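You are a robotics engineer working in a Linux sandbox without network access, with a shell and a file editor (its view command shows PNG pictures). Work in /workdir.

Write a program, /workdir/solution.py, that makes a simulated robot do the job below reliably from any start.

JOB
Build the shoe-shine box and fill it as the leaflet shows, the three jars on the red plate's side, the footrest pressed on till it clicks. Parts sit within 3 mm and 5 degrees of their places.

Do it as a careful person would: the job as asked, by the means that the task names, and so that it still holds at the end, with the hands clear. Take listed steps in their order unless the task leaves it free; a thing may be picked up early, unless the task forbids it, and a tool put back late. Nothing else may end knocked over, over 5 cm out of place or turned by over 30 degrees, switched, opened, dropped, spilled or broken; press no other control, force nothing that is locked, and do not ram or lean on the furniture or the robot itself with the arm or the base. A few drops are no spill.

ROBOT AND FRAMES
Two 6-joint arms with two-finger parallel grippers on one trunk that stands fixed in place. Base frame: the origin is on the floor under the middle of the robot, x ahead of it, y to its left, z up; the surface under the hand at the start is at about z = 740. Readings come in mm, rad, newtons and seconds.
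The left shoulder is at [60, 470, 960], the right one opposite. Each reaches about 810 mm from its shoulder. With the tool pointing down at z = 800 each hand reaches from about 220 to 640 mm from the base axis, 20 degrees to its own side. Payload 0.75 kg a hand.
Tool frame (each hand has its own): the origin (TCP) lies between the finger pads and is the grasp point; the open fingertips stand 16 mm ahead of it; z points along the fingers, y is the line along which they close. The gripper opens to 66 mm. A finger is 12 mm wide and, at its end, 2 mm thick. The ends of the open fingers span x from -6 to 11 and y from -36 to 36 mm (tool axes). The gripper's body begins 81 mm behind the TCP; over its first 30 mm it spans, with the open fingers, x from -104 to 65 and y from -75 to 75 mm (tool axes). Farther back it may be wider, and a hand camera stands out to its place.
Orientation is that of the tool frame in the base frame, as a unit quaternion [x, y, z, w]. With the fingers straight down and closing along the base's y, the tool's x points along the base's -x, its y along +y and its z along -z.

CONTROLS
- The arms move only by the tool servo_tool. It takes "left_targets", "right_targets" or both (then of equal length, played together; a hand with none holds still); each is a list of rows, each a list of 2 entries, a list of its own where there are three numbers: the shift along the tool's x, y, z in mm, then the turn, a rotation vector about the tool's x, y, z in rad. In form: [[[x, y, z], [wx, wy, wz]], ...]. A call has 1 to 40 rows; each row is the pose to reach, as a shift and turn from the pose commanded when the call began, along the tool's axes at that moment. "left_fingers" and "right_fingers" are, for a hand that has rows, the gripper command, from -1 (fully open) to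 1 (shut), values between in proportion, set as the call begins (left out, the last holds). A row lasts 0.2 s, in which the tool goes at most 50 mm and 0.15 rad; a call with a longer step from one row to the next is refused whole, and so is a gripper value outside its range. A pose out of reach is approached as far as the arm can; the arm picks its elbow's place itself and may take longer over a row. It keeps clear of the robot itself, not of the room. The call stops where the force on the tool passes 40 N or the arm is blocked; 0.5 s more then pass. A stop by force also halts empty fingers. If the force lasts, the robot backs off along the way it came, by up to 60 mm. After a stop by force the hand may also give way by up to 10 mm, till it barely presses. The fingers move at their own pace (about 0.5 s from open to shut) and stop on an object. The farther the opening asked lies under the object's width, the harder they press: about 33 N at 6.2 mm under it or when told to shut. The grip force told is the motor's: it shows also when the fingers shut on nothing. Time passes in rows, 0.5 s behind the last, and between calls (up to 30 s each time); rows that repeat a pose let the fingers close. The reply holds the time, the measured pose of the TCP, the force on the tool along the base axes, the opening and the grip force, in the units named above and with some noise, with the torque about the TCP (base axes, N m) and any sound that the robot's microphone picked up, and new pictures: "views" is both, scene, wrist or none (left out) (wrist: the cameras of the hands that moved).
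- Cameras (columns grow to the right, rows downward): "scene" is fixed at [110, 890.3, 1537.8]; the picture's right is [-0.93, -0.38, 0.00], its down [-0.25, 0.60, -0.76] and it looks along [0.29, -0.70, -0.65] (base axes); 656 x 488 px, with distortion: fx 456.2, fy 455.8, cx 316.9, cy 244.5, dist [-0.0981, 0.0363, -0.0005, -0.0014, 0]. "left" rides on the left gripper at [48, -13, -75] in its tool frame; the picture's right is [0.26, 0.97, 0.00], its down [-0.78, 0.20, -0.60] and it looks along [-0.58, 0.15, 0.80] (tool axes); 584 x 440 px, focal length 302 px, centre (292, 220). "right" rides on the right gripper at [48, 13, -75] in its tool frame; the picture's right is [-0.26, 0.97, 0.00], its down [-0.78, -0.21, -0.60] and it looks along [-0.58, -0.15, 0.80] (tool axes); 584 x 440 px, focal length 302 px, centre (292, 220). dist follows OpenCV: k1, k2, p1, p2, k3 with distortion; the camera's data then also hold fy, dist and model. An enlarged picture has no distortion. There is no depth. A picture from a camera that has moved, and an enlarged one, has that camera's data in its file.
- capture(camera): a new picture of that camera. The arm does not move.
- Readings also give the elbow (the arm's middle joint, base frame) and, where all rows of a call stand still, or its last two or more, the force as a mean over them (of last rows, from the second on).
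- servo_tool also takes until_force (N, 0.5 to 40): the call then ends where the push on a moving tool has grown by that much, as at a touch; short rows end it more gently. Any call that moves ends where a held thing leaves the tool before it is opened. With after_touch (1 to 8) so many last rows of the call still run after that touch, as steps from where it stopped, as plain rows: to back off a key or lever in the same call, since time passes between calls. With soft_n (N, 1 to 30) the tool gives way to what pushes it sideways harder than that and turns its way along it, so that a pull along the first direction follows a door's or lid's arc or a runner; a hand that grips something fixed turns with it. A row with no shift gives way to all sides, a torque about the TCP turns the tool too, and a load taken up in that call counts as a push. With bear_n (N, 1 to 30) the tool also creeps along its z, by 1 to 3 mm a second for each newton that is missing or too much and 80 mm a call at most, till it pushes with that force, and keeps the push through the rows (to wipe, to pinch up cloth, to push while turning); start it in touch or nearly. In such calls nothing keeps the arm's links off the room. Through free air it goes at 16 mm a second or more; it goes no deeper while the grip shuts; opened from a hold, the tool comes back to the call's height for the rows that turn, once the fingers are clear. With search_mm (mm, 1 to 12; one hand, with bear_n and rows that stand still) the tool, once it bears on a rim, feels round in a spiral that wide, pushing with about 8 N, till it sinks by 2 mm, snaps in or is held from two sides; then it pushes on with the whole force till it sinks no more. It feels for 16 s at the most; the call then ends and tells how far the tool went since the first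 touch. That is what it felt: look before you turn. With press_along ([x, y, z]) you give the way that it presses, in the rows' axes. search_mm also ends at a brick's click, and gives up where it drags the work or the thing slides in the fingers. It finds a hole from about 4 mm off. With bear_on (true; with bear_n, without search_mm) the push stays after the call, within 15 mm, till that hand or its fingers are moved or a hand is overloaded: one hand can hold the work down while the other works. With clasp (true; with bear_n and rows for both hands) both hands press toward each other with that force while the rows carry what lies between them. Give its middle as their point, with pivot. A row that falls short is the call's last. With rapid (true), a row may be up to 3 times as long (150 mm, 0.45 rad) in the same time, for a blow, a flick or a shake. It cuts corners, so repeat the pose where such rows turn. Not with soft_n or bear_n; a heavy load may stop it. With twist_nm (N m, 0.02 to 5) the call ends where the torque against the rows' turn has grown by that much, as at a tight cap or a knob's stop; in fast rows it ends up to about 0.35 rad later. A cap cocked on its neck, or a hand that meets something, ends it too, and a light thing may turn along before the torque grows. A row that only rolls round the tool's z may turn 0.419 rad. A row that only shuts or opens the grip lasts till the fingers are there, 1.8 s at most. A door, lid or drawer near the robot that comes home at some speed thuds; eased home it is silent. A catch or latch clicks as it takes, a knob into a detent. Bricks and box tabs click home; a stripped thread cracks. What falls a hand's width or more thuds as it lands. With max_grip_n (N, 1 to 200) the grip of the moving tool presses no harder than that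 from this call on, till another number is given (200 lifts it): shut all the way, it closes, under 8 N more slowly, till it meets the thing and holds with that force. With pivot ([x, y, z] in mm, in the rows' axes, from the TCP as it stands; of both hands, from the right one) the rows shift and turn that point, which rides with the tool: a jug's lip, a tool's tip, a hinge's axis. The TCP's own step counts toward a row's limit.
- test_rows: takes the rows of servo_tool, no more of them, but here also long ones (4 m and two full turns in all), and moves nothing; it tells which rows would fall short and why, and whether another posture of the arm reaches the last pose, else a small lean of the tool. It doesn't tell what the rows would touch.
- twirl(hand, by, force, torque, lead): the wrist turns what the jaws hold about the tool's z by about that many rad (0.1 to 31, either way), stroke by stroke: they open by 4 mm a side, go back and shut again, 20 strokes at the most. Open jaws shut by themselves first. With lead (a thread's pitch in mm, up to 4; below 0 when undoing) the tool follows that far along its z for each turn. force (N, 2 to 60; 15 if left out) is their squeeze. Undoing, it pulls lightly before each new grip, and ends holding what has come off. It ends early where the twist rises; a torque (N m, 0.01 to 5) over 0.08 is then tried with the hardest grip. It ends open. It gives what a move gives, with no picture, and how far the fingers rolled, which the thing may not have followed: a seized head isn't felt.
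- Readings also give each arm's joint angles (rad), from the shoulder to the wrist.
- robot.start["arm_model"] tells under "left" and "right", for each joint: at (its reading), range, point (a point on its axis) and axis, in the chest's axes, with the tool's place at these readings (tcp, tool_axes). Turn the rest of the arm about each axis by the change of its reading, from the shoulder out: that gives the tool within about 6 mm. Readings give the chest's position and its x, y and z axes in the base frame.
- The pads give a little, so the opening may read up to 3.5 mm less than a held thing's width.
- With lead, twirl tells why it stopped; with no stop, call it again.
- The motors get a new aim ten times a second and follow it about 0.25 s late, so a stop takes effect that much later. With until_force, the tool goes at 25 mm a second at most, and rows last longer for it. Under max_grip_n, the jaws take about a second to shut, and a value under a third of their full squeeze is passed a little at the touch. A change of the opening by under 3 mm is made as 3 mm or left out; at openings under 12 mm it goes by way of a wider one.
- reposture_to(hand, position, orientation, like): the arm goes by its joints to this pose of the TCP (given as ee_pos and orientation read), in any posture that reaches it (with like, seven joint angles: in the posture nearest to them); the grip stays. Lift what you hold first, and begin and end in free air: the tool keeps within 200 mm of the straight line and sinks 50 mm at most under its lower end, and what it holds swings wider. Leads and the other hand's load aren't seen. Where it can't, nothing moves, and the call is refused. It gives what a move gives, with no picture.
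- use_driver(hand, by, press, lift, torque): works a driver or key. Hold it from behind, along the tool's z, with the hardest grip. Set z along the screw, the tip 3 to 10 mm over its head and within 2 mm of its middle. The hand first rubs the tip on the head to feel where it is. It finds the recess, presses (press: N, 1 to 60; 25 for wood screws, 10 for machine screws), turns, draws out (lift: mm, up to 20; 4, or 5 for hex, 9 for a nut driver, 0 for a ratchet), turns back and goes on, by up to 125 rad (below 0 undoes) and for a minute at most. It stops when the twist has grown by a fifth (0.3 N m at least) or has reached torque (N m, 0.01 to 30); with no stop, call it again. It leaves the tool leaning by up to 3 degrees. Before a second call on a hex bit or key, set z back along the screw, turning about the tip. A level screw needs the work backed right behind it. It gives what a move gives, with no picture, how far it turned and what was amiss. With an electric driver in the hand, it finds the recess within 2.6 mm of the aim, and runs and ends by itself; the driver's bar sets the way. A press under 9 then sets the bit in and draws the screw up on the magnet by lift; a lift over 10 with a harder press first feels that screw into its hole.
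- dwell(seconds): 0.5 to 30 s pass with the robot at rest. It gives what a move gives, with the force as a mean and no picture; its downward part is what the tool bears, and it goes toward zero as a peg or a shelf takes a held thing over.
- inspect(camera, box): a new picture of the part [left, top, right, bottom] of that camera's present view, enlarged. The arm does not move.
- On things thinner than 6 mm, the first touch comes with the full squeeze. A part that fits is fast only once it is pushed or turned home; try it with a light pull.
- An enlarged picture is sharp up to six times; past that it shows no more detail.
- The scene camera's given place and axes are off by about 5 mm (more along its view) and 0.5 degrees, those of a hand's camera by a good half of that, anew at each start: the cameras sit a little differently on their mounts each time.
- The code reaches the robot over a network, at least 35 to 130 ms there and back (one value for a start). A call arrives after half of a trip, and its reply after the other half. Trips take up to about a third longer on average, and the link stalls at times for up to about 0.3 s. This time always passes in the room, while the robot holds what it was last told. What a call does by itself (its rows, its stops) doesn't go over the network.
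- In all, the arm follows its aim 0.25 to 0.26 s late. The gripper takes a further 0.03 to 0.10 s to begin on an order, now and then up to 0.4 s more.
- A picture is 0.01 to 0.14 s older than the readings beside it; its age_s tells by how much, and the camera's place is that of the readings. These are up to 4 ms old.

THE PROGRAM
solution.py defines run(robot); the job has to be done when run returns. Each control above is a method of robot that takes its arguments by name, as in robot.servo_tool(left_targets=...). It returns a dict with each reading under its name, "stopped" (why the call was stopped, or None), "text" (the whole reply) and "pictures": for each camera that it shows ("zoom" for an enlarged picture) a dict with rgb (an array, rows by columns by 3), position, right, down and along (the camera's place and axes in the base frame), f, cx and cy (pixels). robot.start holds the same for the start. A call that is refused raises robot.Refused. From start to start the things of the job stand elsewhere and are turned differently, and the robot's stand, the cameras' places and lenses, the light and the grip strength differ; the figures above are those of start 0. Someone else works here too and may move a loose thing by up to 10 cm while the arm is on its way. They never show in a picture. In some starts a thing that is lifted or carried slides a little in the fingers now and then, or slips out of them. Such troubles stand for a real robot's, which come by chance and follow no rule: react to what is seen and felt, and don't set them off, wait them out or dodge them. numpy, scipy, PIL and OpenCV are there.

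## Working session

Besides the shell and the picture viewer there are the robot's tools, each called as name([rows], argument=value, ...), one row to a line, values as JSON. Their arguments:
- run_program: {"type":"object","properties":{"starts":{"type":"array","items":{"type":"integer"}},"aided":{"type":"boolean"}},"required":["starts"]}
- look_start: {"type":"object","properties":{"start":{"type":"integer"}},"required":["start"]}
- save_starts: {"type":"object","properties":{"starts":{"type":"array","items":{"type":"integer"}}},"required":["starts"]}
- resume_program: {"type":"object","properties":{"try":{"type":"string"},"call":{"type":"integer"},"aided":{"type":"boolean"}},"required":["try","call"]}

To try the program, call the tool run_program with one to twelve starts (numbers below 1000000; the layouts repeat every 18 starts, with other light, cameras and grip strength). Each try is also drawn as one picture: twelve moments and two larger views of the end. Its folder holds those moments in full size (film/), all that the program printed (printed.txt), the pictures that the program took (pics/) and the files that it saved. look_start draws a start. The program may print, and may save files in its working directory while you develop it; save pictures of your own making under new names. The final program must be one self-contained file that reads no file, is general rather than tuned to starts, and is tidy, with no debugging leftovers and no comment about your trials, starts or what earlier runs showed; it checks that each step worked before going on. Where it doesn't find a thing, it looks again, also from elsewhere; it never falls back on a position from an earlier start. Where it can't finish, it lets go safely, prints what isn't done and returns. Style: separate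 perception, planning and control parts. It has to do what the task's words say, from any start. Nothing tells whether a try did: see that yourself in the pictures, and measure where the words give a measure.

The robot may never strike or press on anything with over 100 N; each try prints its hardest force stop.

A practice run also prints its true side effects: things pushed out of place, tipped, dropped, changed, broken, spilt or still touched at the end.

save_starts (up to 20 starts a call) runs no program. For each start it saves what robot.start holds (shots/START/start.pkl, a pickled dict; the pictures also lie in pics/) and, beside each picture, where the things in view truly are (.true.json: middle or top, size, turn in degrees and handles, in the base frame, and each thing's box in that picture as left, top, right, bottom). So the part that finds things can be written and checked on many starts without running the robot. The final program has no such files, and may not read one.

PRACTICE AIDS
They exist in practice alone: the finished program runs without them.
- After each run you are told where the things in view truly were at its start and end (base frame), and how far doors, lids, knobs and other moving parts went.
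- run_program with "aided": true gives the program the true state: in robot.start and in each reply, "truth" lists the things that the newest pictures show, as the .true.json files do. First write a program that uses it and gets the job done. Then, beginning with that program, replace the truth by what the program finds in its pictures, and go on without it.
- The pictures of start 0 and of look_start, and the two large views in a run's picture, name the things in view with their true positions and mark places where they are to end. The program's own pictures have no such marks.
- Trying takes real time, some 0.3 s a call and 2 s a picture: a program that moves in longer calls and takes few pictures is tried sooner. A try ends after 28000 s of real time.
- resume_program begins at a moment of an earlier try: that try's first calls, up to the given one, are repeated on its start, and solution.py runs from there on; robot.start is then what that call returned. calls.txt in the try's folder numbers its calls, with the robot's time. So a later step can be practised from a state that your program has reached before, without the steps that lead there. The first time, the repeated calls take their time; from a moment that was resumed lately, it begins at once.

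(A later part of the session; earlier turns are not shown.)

run_program(starts=[0], aided=true)

```text
start 0: the program ran to its end; ended at 51 s after 615 calls; force stops 0; side effects: none; picture: runs/027_start0/film.png
truly, at the start (base frame, mm): box floor middle [455.0, 80.0, 750.0], turned -90.0 degrees; long green panel middle [453.0, 513.0, 769.0], turned -1.0 degrees; short green panel middle [452.0, 433.0, 769.0], turned -1.0 degrees; slotted divider middle [451.0, 353.0, 769.0], turned -1.0 degrees; brown rail middle [289.0, 216.0, 746.0], turned 172.0 degrees; long green panel middle [453.0, 473.0, 769.0], turned -1.0 degrees; short green panel middle [452.0, 393.0, 769.0], turned -1.0 degrees; slotted divider middle [451.0, 313.0, 769.0], turned -1.0 degrees; brown rail middle [282.0, -2.0, 746.0], turned -5.0 degrees; handle board middle [453.0, 553.0, 813.0], turned -1.0 degrees; corner post middle [591.0, 57.0, 775.0], turned 10.0 degrees; corner post middle [570.0, -273.0, 775.0], turned 147.0 degrees; corner post middle [470.0, -202.0, 775.0], turned 153.0 degrees; corner post middle [450.0, -128.0, 775.0], turned -76.0 degrees; black cream jar middle [704.0, -304.0, 771.0], turned 19.0 degrees; brown cream jar middle [667.0, -149.0, 771.0], turned 7.0 degrees
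truly, at the end (base frame, mm): box floor middle [455.0, 80.0, 750.0], turned -90.0 degrees; long green panel middle [453.0, 513.0, 769.0], turned -1.0 degrees; short green panel middle [452.0, 433.0, 769.0], turned -1.0 degrees; slotted divider middle [451.0, 353.0, 769.0], turned -1.0 degrees; brown rail middle [289.0, 216.0, 746.0], turned 172.0 degrees; long green panel middle [453.0, 473.0, 769.0], turned -1.0 degrees; short green panel middle [452.0, 393.0, 769.0], turned -1.0 degrees; slotted divider middle [451.0, 313.0, 769.0], turned -1.0 degrees; brown rail middle [282.0, -2.0, 746.0], turned -5.0 degrees; handle board middle [453.0, 553.0, 813.0], turned -1.0 degrees; corner post middle [591.0, 57.0, 775.0], turned 10.0 degrees; corner post middle [570.0, -273.0, 775.0], turned 147.0 degrees; corner post middle [470.0, -202.0, 775.0], turned 153.0 degrees; corner post middle [450.0, -128.0, 775.0], turned -76.0 degrees; black cream jar middle [704.0, -304.0, 771.0], turned 19.0 degrees; brown cream jar middle [667.0, -149.0, 771.0], turned 7.0 degrees
```

```bash
cd /workdir && ls src dev && wc -l src/*.py
```

```text
dev:
build.sh
c1.py
c2.py
c3.py
c4.py
cal6.pkl
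ck.txt
dry.sh
dryall.sh
e1.py
e2.py
e3.py
e4.py
e5.py
e6.py
e7.py
e8.py
ed.py
fit0.py
fitround.py
g1.pkl
g1.py
g10.py
g11.py
g12.py
g2.py
g3.py
g4.py
g5.py
g6.py
g7.py
g8.py
g9.py
geo0.py
j1.py
j10.py
j11.py
j12.py
j2.py
j3.py
j4.py
j5.py
j6.py
j7.py
j8.py
j9.py
mock.py
mont.py
off.py
p1.py
p2.py
p3.py
p4.py
plan.py
rec.py
replay.py
s1.py
show.py
sum.py
t1.py
t2.py
t3.py
t4.py
t5.py
t6.py
t7.py
v
why.py
x1.py
x2.py
x3.py
x4.py
x5.py
x6.py
x7.py
x8.py
x9.py
xbase.py

src:
a_geometry.py
b_robot.py
c_parts.py
d_belief.py
e_vision.py
f_search.py
g_grasps.py
h_planning.py
i_transfer.py
j_control.py
k_moves.py
l_fitting.py
m_job.py
   320 src/a_geometry.py
   151 src/b_robot.py
   140 src/c_parts.py
    92 src/d_belief.py
   313 src/e_vision.py
   259 src/f_search.py
   153 src/g_grasps.py
   190 src/h_planning.py
   201 src/i_transfer.py
   181 src/j_control.py
   341 src/k_moves.py
   110 src/l_fitting.py
    99 src/m_job.py
  2550 total
```

```bash
cd /workdir && cat src/a_*.py src/b_*.py src/c_*.py
```

```text
import functools
import itertools

import cv2
import numpy as np
from scipy.sparse.csgraph import dijkstra
from scipy.spatial import ConvexHull
from scipy.spatial.transform import Rotation

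# ======================================================================================
# Geometry
# ======================================================================================

RAD = np.pi / 180
UP = np.array([0.0, 0.0, 1.0])


def vec(*values):
    return np.array(values, float)


def norm(v, axis=None):
    return np.linalg.norm(v, axis=axis)


def unit(v):
    v = np.asarray(v, float)
    return v / (np.linalg.norm(v, axis=-1, keepdims=True) + 1e-12)


def wrap(angle, period=2 * np.pi):
    return (angle + period / 2) % period - period / 2


def rotation(axis, angle):
    """Rotation matrices about the axis 0, 1 or 2, for one angle or an array of them."""
    i, j = (axis + 1) % 3, (axis + 2) % 3
    R = np.zeros(np.shape(angle) + (3, 3))
    R[..., axis, axis] = 1
    R[..., i, i] = R[..., j, j] = np.cos(angle)
    R[..., j, i] = np.sin(angle)
    R[..., i, j] = -R[..., j, i]
    return R


rot_x, rot_y, rot_z = (functools.partial(rotation, axis) for axis in range(3))


def rot_exp(w):
    return cv2.Rodrigues(np.array(w, float))[0]


def rot_log(R):
    return Rotation.from_matrix(R).as_rotvec()


def pose(R=np.eye(3), p=(0, 0, 0)):
    T = np.zeros(np.broadcast_shapes(np.shape(R)[:-2], np.shape(p)[:-1]) + (4, 4))
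    T[..., :3, :3] = R
    T[..., :3, 3] = p
    T[..., 3, 3] = 1
    return T


def shift(x=0.0, y=0.0, z=0.0):
    return pose(p=np.stack(np.broadcast_arrays(x, y, z), -1))


def upright(x, y, z, yaw=0.0):
    return shift(x, y, z) @ pose(rot_z(yaw))


def inverse(T):
    R = np.swapaxes(T[..., :3, :3], -1, -2)
    return pose(R, -(R @ T[..., :3, 3:])[..., 0])


def apply(T, points):
    origin = T[:3, 3] if T.ndim == 2 else T[..., None, :3, 3]
    return np.asarray(points, float) @ np.swapaxes(T[..., :3, :3], -1, -2) + origin


def adjoint(T):
    """Turns a small motion (shift, turn) in the axes of T into the same motion in its parent's."""
    A = np.zeros((6, 6))
    A[:3, :3] = A[3:, 3:] = T[:3, :3]
    A[:3, 3:] = np.cross(T[:3, 3], T[:3, :3].T).T
    return A


def twist(d):
    """The pose that a shift d[:3] and a rotation vector d[3:] describe."""
    return pose(rot_exp(d[3:]), d[:3])


def untwist(T):
    return np.r_[T[:3, 3], rot_log(T[:3, :3])]


def yaw_of(T):
    return float(np.arctan2(T[1, 0] - T[0, 1], T[0, 0] + T[1, 1]))


def tilt_of(T):
    return float(np.arccos(np.clip(T[2, 2], -1, 1)))


def spread(x, y, z, rx, ry, rz):
    """Standard deviations of a pose, given in mm and degrees."""
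    return vec(x, y, z, rx * RAD, ry * RAD, rz * RAD)


def leeway(*deviations, at=np.eye(4)):
    """The covariance of a pose that may be off by so many mm and degrees at the pose `at` in it."""
    root = adjoint(at) * spread(*deviations)
    return root @ root.T


class Frame:
    """A pose that rides on a parent frame, or stands in the base frame."""

    def __init__(self, T=None, parent=None):
        self.T = np.eye(4) if T is None else T.copy()
        self.parent = parent

    def world(self):
        return self.T if self.parent is None else self.parent.world() @ self.T

    def chain(self):
        return [self] + ([] if self.parent is None else self.parent.chain())

    def put(self, T):
        T = T if self.parent is None else inverse(self.parent.world()) @ T
        self.T = twist(untwist(T))

    def attach(self, parent):
        T = self.world()
        self.parent = parent
        self.put(T)

    def motions(self):
        """How the frame moves in the base frame with each of its unknown errors."""
        return adjoint(self.world())

    def correct(self, errors):
        self.T = self.T @ twist(errors)


class Shape:
    """The edges of a thing, as points with tangents, and its volume, as convex solids."""

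    def __init__(self):
        self.points = np.zeros((0, 3))
        self.tangents = np.zeros((0, 3))
        self.outward = np.zeros((0, 3))
        self.edge = np.zeros(0, int)
        self.profile = None
        self.solids = []
        self.corners = []

    def _add_edge(self, points, tangents, outward):
        number = self.edge[-1] + 1 if len(self.edge) else 0
        self.points = np.vstack([self.points, points])
        self.tangents = np.vstack([self.tangents, np.broadcast_to(tangents, points.shape)])
        self.outward = np.vstack([self.outward, np.broadcast_to(outward, points.shape)])
        self.edge = np.r_[self.edge, np.full(len(points), number)]

    def line(self, a, b, outward=(0, 0, 1)):
        a, b = vec(*a), vec(*b)
        length = norm(b - a)
        margin = min(1.0, 0.3 * length)
        along = np.linspace(margin, length - margin, max(2, int(length)))
        self._add_edge(a + along[:, None] * unit(b - a), unit(b - a), unit(outward))
        return self

    def ring(self, z, radius, x=0.0, y=0.0, facing=1.0):
        """A level circle; a radius below zero makes it the rim of a hole."""
        a = np.linspace(0, 2 * np.pi, max(24, int(6 * abs(radius))), endpoint=False)
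        radial = np.c_[np.cos(a), np.sin(a), 0 * a]
        self._add_edge(vec(x, y, z) + radius * radial, np.cross(UP, radial), unit(radial + facing * UP))
        return self

    def outline(self, corners, z, facing=1.0):
        """Edges along a level polygon, whose corners run anticlockwise round the material."""
        for a, b in zip(corners, np.roll(corners, -1, axis=0)):
            self.line((*a, z), (*b, z), unit((b[1] - a[1], a[0] - b[0], 0)) + facing * UP)
        return self

    def solid(self, corners):
        corners = np.array(corners, float)
        planes = ConvexHull(corners).equations
        _, first = np.unique(planes.round(5), axis=0, return_index=True)
        self.solids.append(planes[first])
        self.corners.append(corners)
        return self

    def block(self, box):
        return self.solid(list(itertools.product(box[0:2], box[2:4], box[4:6])))

    def lathe(self, profile):
        """A body that is round about z, from (z, radius) pairs that run from its foot to its top."""
        a = np.linspace(0, 2 * np.pi, 16, endpoint=False)
        for (z0, r0), (z1, r1) in zip(profile[:-1], profile[1:]):
            if z1 > z0:
                self.solid([(r * np.cos(t), r * np.sin(t), z) for z, r in ((z0, r0), (z1, r1)) for t in a])
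        self.profile = np.array([(profile[0][0], 0), *profile, (profile[-1][0], 0)], float)
        return self

    def carved(self, add, cut=()):
        """A body of the boxes `add` less the boxes `cut`, each (x0, x1, y0, y1, z0, z1)."""
        boxes = np.array(list(add) + list(cut), float)
        grid = [np.unique(boxes[:, 2 * k:2 * k + 2]) for k in range(3)]
        full = np.zeros([len(g) - 1 for g in grid], bool)
        for n, box in enumerate(boxes):
            full[tuple(slice(*np.searchsorted(grid[k], box[2 * k:2 * k + 2])) for k in range(3))] = n < len(add)
        self._carved_edges(grid, np.pad(full, 1))
        self._carved_solids(grid, full)
        return self

    def _carved_edges(self, grid, full):
        signs = np.array([[-1, -1], [-1, 1], [1, -1], [1, 1]])
        for k in range(3):
            u, v = [axis for axis in range(3) if axis != k]
            cells = full.transpose(u, v, k)
            for i, j in itertools.product(range(len(grid[u])), range(len(grid[v]))):
                around = [tuple(c) for c in cells[i:i + 2, j:j + 2, 1:-1].reshape(4, -1).T]
                start = 0
                for filled, run in itertools.groupby(around):
                    end = start + len(list(run))
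                    if sum(filled) == 1:
                        a, b, outward = np.zeros((3, 3))
                        a[[u, v, k]] = grid[u][i], grid[v][j], grid[k][start]
                        b[[u, v, k]] = grid[u][i], grid[v][j], grid[k][end]
                        outward[[u, v]] = -signs[filled.index(True)]
                        self.line(a, b, outward)
                    start = end

    def _carved_solids(self, grid, full):
        todo = full.copy()
        while todo.any():
            low = np.argwhere(todo)[0]
            span = np.array([low, low + 1])
            for k, (end, step) in itertools.product(range(3), ((1, 1), (0, -1))):
                while 0 <= span[end, k] + step <= full.shape[k]:
                    span[end, k] += step
                    if not full[tuple(map(slice, *span))].all():
                        span[end, k] -= step
                        break
            todo[tuple(map(slice, *span))] = False
            self.block([grid[k][span[end, k]] for k in range(3) for end in (0, 1)])

    def done(self):
        corners = np.vstack(self.corners)
        self.low, self.high = corners.min(0), corners.max(0)
        self.middle = (self.low + self.high) / 2
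        self.radius = norm(self.high - self.low) / 2
        self.planes = np.vstack(self.solids)
        self.first_plane = np.cumsum([0] + [len(s) for s in self.solids[:-1]])
        return self

    def skin(self, spacing):
        """Points all over the surface, about `spacing` apart."""
        points = [np.vstack(self.corners)]
        for corners in self.corners:
            for a, b, c in corners[ConvexHull(corners).simplices]:
                n = int(2 * max(norm(a - b), norm(b - c), norm(a - c)) / spacing) + 1
                i, j = np.triu_indices(n + 1)
                points.append(a + np.outer(i / n, b - a) + np.outer(1 - j / n, c - a))
        points = np.vstack(points)
        points = points[self.distance(points) > -0.01]
        return points[np.unique((points / spacing).round(), axis=0, return_index=True)[1]]

    def spots(self):
        """Some points spread evenly through the volume."""
        points = np.random.default_rng(0).uniform(self.low, self.high, (3000, 3))
        return points[self.distance(points) < 0][:120]

    def contour(self, eye):
        """Edge points, tangents, outward directions and edge numbers as seen from `eye`."""
        parts = [(self.points, self.tangents, self.outward, self.edge)]
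        if self.profile is not None:
            for n, (z, r, a, along, outward) in enumerate(self._silhouette(eye)):
                radial = np.c_[np.cos(a), np.sin(a), 0 * a]
                axes = np.stack([np.broadcast_to(UP, radial.shape), radial, np.cross(UP, radial)], 2)
                parts.append((np.outer(z, UP) + r[:, None] * radial, axes @ along, axes @ outward, np.full(len(z), 1000 + n)))
        return [np.concatenate(column) for column in zip(*parts)]

    def _silhouette(self, eye):
        """Runs of the round body's outline: heights, radii and angles, then the tangent and the
        outward direction, each as (up, out, round)."""
        away, bearing = np.hypot(eye[0], eye[1]) + 1e-6, np.arctan2(eye[1], eye[0])
        steps = np.diff(self.profile, axis=0)
        normals = unit(steps[:, ::-1] * (-1, 1))
        level = (normals * self.profile[:-1]).sum(1) - normals[:, 0] * eye[2]
        limits = np.arccos(np.clip(level / (normals[:, 1] * away + 1e-9), -1, 1))
        for k, side in itertools.product(range(len(steps)), (-1, 1)):
            if 0 < limits[k] < np.pi and norm(steps[k]) > 3:
                z, r = (self.profile[k] + np.outer(np.arange(0.7, norm(steps[k]) - 0.5), unit(steps[k]))).T
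                yield z, r, np.full(len(z), bearing + side * limits[k]), np.r_[unit(steps[k]), 0], np.r_[normals[k], 0]
            if k and steps[k - 1] @ normals[k] > 0:
                z, r = self.profile[k]
                low, high = sorted(limits[k - 1:k + 1])
                a = bearing + side * np.arange(low + 0.5 / r, high, 1 / r)
                yield np.full(len(a), z), np.full(len(a), r), a, UP, np.r_[unit(normals[k - 1] + normals[k]), 0]

    def crossing(self, points, eye):
        """How many mm of the way from each point to `eye` (one, or one for each) lie inside the shape."""
        a = points @ self.planes[:, :3].T + self.planes[:, 3]
        b = eye @ self.planes[:, :3].T + self.planes[:, 3]
        slope = np.where(np.abs(a - b) < 1e-9, 1e-9, a - b)
        t = a / slope
        enter = np.maximum.reduceat(np.where(slope > 0, t, 0), self.first_plane, axis=1).clip(0, None)
        leave = np.minimum.reduceat(np.where(slope < 0, t, 1), self.first_plane, axis=1).clip(None, 1)
        return (leave - enter).clip(0, None).max(1) * norm(points - eye, 1)

    def distance(self, points):
        """A lower bound of each point's distance from the shape, below zero inside it."""
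        a = points @ self.planes[:, :3].T + self.planes[:, 3]
        return np.maximum.reduceat(a, self.first_plane, axis=1).min(1)


# ======================================================================================
# The robot's build
# ======================================================================================

SIDES = ("left", "right")
SHOULDER = {"left": vec(60, 470, 960), "right": vec(60, -470, 960)}
HANDED = {"left": -1.0, "right": 1.0}
ELBOW_OFFSET, FOREARM, HAND_LENGTH = vec(60, 0, 300), 300.0, 199.8
JOINT_AXES = (2, 1, 1, 0, 1, 0)
JOINT_LOW = vec(-0.9, -1.7, 0.26, -2.9, 0.2, -2.95)
JOINT_HIGH = vec(2.2, 1.208, 2.7, 2.9, 2.1, 2.95)
FLANGE = pose(rot_y(np.pi / 2), (HAND_LENGTH, 0, 0))
FINGERS_DOWN = np.diag([-1.0, 1.0, -1.0])
FINGER_TIP = vec(3.3, 0, 16)
FULL_GAP = 66.0
CAMERA_MOUNT = {"left": pose(rot_exp(vec(-31.2, -24.0, 72.42) * RAD), (48.3, -13, -74.8)),
                "right": pose(rot_exp(vec(-25.7, -33.42, 100.8) * RAD), (48.3, 13, -74.8))}
FOCAL, PICTURE_SIZE = 302.1, vec(584, 440)


def joint_frames(side, q):
    """The frames behind the six joints and, last, the tool's; q may hold many postures."""
    q = np.asarray(q, float)
    places = (SHOULDER[side], (0, 0, 0), ELBOW_OFFSET, (FOREARM, 0, 0), (0, 0, 0), (0, 0, 0))
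    frames = [np.eye(4)]
    for k, (axis, place) in enumerate(zip(JOINT_AXES, places)):
        angle = q[..., k] * (1 if axis == 1 else HANDED[side]) - (k == 2) * np.pi / 2
        frames.append(frames[-1] @ pose(rotation(axis, angle), place))
    return frames[1:] + [frames[-1] @ FLANGE]


def tool_pose(side, q):
    return joint_frames(side, q)[-1]


def joint_motions(side, q):
    """The tool's motion (shift at the base's origin, turn) for each joint, as columns."""
    return np.array([adjoint(T)[:, 3 + axis] * (1 if axis == 1 else HANDED[side])
                     for T, axis in zip(joint_frames(side, q), JOINT_AXES)]).T


def joints_for(side, T):
    """The elbow-up postures for the tool poses T; out of reach, the elbow is straight."""
    upper = norm(ELBOW_OFFSET)
    bend = np.arctan2(ELBOW_OFFSET[0], ELBOW_OFFSET[2])
    wrist = T[..., :3, 3] - HAND_LENGTH * T[..., :3, 2] - SHOULDER[side]
    d = norm(wrist, -1)
    waist = np.arctan2(wrist[..., 1], wrist[..., 0])
    shoulder = (np.arccos(wrist[..., 2] / d) - bend
                - np.arccos(np.clip((upper ** 2 + d ** 2 - FOREARM ** 2) / (2 * upper * d), -1, 1)))
    elbow = np.pi + bend - np.arccos(np.clip((upper ** 2 + FOREARM ** 2 - d ** 2) / (2 * upper * FOREARM), -1, 1))
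    M = rot_y(np.pi / 2 - shoulder - elbow) @ rot_z(-waist) @ T[..., :3, :3] @ FLANGE[:3, :3].T
    g = HANDED[side]
    return np.stack([g * waist, shoulder, elbow, g * np.arctan2(M[..., 1, 0], -M[..., 2, 0]),
                     np.arccos(np.clip(M[..., 0, 0], -1, 1)), g * np.arctan2(M[..., 0, 1], M[..., 0, 2])], -1)


def joint_room(q):
    """About how far, in rad, a posture is from the ends of the joints' useful ranges."""
    return np.minimum((q - JOINT_LOW) / (1, 1, 1.8, 1, 1, 1), (JOINT_HIGH - q) / (1, 1.27, 1, 1, 1, 1)).min(-1)


def weight_torques(q):
    """What the arm's own weight puts on each joint, in N m."""
    _, shoulder, elbow, roll, pitch, _ = np.moveaxis(q, -1, 0)
    sin, cos = np.sin(shoulder + elbow), np.cos(shoulder + elbow)
    hand = 90 * (sin * np.cos(pitch) + cos * np.cos(roll) * np.sin(pitch))
    forearm = hand + 1.5 * FOREARM * sin
    upper = forearm + 2.5 * (ELBOW_OFFSET[0] * np.cos(shoulder) + ELBOW_OFFSET[2] * np.sin(shoulder))
    wrist = 90 * (sin * np.cos(roll) * np.cos(pitch) + cos * np.sin(pitch))
    return 0.008 * np.stack([0 * hand, upper, forearm, -90 * sin * np.sin(roll) * np.sin(pitch), wrist, 0 * hand], -1)


def tool_turn(heading, lean):
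    """The tool's axes with the fingers down and leaning forward, toward the compass `heading`."""
    return rot_z(heading) @ rot_y(-np.asarray(lean)) @ FINGERS_DOWN


def finger_shape(sign):
    """One finger, with the inner face of its tip at y = 0."""
    def section(z, x0, x1, y0, y1):
        return np.array([(x0, y0, z), (x1, y0, z), (x1, y1, z), (x0, y1, z)]) * (1, sign, 1)

    tip, middle = section(16, -1.54, 8.25, 0, 2.16), section(-25, -15.57, 16.89, 3.72, 18.86)
    root = section(-60, -28, 28, 6.9, 30)
    shape = Shape().line(tip[0], tip[1])
    for k in (0, 2):
        shape.line(tip[k], middle[k] + 0.3 * (middle[k] - tip[k]), middle[k] - middle.mean(0))
    shape.solid(np.r_[tip, middle]).solid(np.r_[middle, root])
    return shape.solid(np.r_[root, section(-80, -18, 23, 6.9, 30)]).done()


FINGER_SHAPES = {sign: finger_shape(sign) for sign in (-1, 1)}
PALM_SHAPE = (Shape().block((-16, 28, -77, 77, -105, -80)).block((28, 66, -36, 36, -108, -74))
              .block((-112, -38, -28, 28, -145, -101)).block((-38, 38, -36, 36, -235, -100)).done())
FOREARM_SHAPE = Shape().block((-35, FOREARM, -36, 36, -28, 28)).done()
UPPER_ARM_SHAPE = Shape().block((-30, 30, -45, 45, 0, 330)).block((-30, 90, -45, 45, 270, 330)).done()


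class Linkage(Frame):
    """Where a tool truly is: its reading, corrected for the errors of the arm's build.

    The errors are the joints' offsets, their sag under the arm's weight, a rest that changes
    as the arm moves, and the shoulder's own place.
    """

    OFFSET, SAG, REST, BASE = slice(0, 6), slice(6, 12), slice(12, 18), slice(18, 24)
    REST_SPREAD = vec(0.04, 0.04, 0.05, 0.07, 0.07, 0.07) * RAD
    SPREAD = np.r_[np.full(6, 1.5 * RAD), vec(0, 0.001, 0.002, 0.004, 0.004, 0), REST_SPREAD,
                   spread(3, 3, 3, 0.2, 0.2, 0.01)]

    def __init__(self, side):
        super().__init__()
        self.side = side
        self.errors = np.zeros(len(self.SPREAD))
        self.q = np.zeros(6)

    def offsets(self, q):
        e = self.errors
        return e[self.OFFSET] + e[self.SAG] * weight_torques(q) + e[self.REST]

    def base(self):
        return pose(p=SHOULDER[self.side]) @ twist(self.errors[self.BASE]) @ pose(p=-SHOULDER[self.side])

    def true_pose(self, q):
        return self.base() @ tool_pose(self.side, q + self.offsets(q))

    def readings_for(self, T):
        """The joint readings at which the tool truly has the pose T."""
        q = joints_for(self.side, inverse(self.base()) @ T)
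        return q - self.offsets(q - self.errors[self.OFFSET])

    def note(self, q, belief):
        """Takes new joint readings; the rest of the error fades with the way gone."""
        kept, fresh = np.ones(len(self.errors)), np.zeros(len(self.errors))
        kept[self.REST] = np.exp(-norm(q - self.q))
        fresh[self.REST] = self.REST_SPREAD * np.sqrt(1 - kept[self.REST] ** 2)
        belief.fade(self, kept, fresh)
        self.q = q
        self.correct(self.errors * (kept - 1))

    def motions(self):
        joints = adjoint(self.base()) @ joint_motions(self.side, self.q + self.offsets(self.q))
        return np.c_[joints, joints * weight_torques(self.q), joints,
                     adjoint(pose(p=SHOULDER[self.side]))]

    def correct(self, errors):
        self.errors = self.errors + errors
        self.T = self.true_pose(self.q)


# ======================================================================================
# The kit
# ======================================================================================

TABLE_Z = 740.0
RACK_PITCH, RACK_BASE = 40.0, 6.0
WALL = 46.0
POST_X, POST_Y, DIVIDER_X = 125.0, 78.0, 40.0
ITEM_X, ITEM_Y = 79.0, 39.0
QUARTERS = np.arange(4) * np.pi / 2
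HALVES = np.arange(2) * np.pi


def square(x, y, half, z0, z1):
    return x - half, x + half, y - half, y + half, z0, z1


def floor_shape():
    holes = [square(x, y, 7.4, -12, 0) for x in (-POST_X, POST_X) for y in (-POST_Y, POST_Y)]
    return Shape().carved([(-145, 145, -98, 98, -17, 0)], holes).done()


def post_shape():
    shape = Shape().carved([square(0, 0, 14, 0, 46), square(0, 0, 6.9, -12, 0)],
                           [(8, 14, -5.6, 5.6, 0, 46), (-5.6, 5.6, 8, 14, 0, 46)])
    return shape.lathe([(46, 4.5), (56.5, 4.5), (58, 3)]).done()


def panel_shape(half, grooves, width):
    return Shape().carved([(-half, half, -5, 5, 0, WALL)],
                          [(x - width / 2, x + width / 2, 1, 5, 0, WALL) for x in grooves]).done()


def divider_shape():
    return Shape().carved([(-76.5, 76.5, -3, 3, 0, WALL)], [(-5.6, 5.6, -3, 3, 22, WALL)]).done()


def handle_shape():
    slots = [(x - 3.6, x + 3.6, -5, 5, 0, 23.2) for x in (-DIVIDER_X, DIVIDER_X)]
    return Shape().carved([(-123.5, 123.5, -5, 5, 0, WALL), (-80, 80, -5, 5, 0, 125), (-30, 30, -5, 5, 0, 135)],
                          slots + [(-42, 42, -5, 5, 74, 102)]).done()


def rail_shape():
    shape = Shape().carved([(-95, 95, -14, 14, 0, 12)])
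    return shape.ring(12, -5.2, -POST_Y).ring(12, -5.2, POST_Y).done()


def round_shape(*profile):
    return Shape().lathe(profile).done()


def footrest_shape():
    half = np.array([(-100, 12), (-96, 19.5), (-88, 22.5), (-60, 22), (-18.5, 19.3), (20, 24.5), (50, 28),
                     (74, 25.5), (92, 19), (101, 11), (104.5, 3)])
    rim = np.r_[half * (1, -1), half[::-1]]
    shape = Shape().outline(rim, 21)
    for part in (rim[rim[:, 0] <= -18.5], rim[rim[:, 0] >= -18.5]):
        shape.solid([(x, y, z) for x, y in part for z in (11, 21)])
    for x in (-80, -66, -52, 30, 44, 58, 72):
        shape.outline(vec((-3, -19), (-3, 19), (3, 19), (3, -19)) + (x, 0), 21.7)
    return shape.block((-34, 34, -9, 9, 0, 11)).done()


def holder_shape():
    holes = [square(x, 0, 8, 3, 16) for x in (-90, -30, 30, 90)]
    return Shape().carved([(-108.3, 108.3, -22, 22, 0, 16)], holes).done()


def leaflet_shape():
    sheet = np.array([(0, -215, 2), (0, 215, 2), (147, 215, 257), (147, -215, 257)])
    shape = Shape().solid(np.r_[sheet, sheet + (4, 0, -2)])
    for a, b in zip(sheet, np.roll(sheet, 1, axis=0)):
        shape.line(a, b, (a + b) / 2 - sheet.mean(0))
    return shape.done()


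class Kind:
    """What the things of one name have in common.

    `same` lists the turns about z that leave such a thing as it is (None: it is round), and
    `alike` those that change only a detail.
    """

    def __init__(self, name, shape, colour, same=(0.0,), alike=(0.0,)):
        self.name, self.shape, self.colour = name, shape, colour
        self.round = same is None
        self.same = np.arange(24) * np.pi / 12 if self.round else np.array(same)
        self.alike = np.array(alike)
        self.roughness = 0.3 if self.round else 0.12


JAR_SHAPE = round_shape((0, 21), (1.5, 22.5), (46.8, 22.5), (46.8, 23.5), (60.3, 23.5), (62, 22))
FLOOR = Kind("box floor", floor_shape(), "tan", alike=HALVES)
POST = Kind("corner post", post_shape(), "walnut", alike=QUARTERS)
LONG_PANEL = Kind("long panel", panel_shape(116.5, (-DIVIDER_X, DIVIDER_X), 7.2), "green", alike=HALVES)
SHORT_PANEL = Kind("short panel", panel_shape(69.5, (0,), 11.2), "green", alike=HALVES)
DIVIDER = Kind("divider", divider_shape(), "tan", same=HALVES)
HANDLE = Kind("handle board", handle_shape(), "tan", same=HALVES)
RAIL = Kind("rail", rail_shape(), "walnut", same=HALVES)
BLACK_JAR = Kind("black jar", JAR_SHAPE, "black", None)
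BROWN_JAR = Kind("brown jar", JAR_SHAPE, "brown", None)
WHITE_JAR = Kind("white jar", JAR_SHAPE, "white", None)
BOTTLE = Kind("bottle", round_shape((0, 20), (2, 21.8), (73.2, 21.8), (84, 11.8), (102.5, 11.8), (103.7, 10.6)), "blue", None)
BRUSH = Kind("brush", round_shape((0, 19.5), (19, 19.5), (19, 22.6), (28.2, 22.6), (30, 20.8), (30, 8.9), (55, 8.9),
                                  (60.8, 14.8), (73, 14.8), (80.8, 8.1)), "tan", None)
CAN = Kind("can", round_shape((0, 19), (2.3, 22), (66, 22), (72, 21), (100, 21), (102, 19.5)), "red", None)
FOOTREST = Kind("footrest", footrest_shape(), "walnut", alike=HALVES)
HOLDER = Kind("post holder", holder_shape(), "tan", same=HALVES)
LEAFLET = Kind("leaflet", leaflet_shape(), "white")
BOARDS = (LONG_PANEL, SHORT_PANEL, DIVIDER, HANDLE)
KIT = {LONG_PANEL: 2, SHORT_PANEL: 2, HANDLE: 1, DIVIDER: 2, LEAFLET: 1, HOLDER: 1, FOOTREST: 1, RAIL: 2,
       BOTTLE: 1, CAN: 1, BRUSH: 1, BROWN_JAR: 1, BLACK_JAR: 1, POST: 4, WHITE_JAR: 1}
NEEDED = {kind: number for kind, number in KIT.items() if kind not in (LEAFLET, HOLDER)}
FINGER = {sign: Kind("finger", shape, "black") for sign, shape in FINGER_SHAPES.items()}
PALM = Kind("palm", PALM_SHAPE, "black")
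LOWER_LINK = Kind("forearm", FOREARM_SHAPE, "black")
UPPER_LINK = Kind("upper arm", UPPER_ARM_SHAPE, "black")


class Body(Frame):
    """A thing of some kind at some pose."""

    def __init__(self, kind, T=None, parent=None):
        super().__init__(T, parent)
        self.kind, self.shape = kind, kind.shape


def wobble(body, size):
    """The covariance of a move that takes a body's corners about `size` mm from their places."""
    x, y, z = np.maximum(-body.shape.low, body.shape.high)
    angles = size / np.maximum(np.hypot((y, x, x), (z, z, y)), 40) / RAD
    return leeway(0.7 * size, 0.7 * size, 0.5 * size, *angles)


def swivel(held, times=1.0):
    """The covariance of the move that a light knock gives a thing between the fingertips."""
    return times ** 2 * leeway(0.3, 0.06, 0.3, 0.13, 2.5, 0.13, at=inverse(held.T) @ shift(2.5, 0, 11))
```

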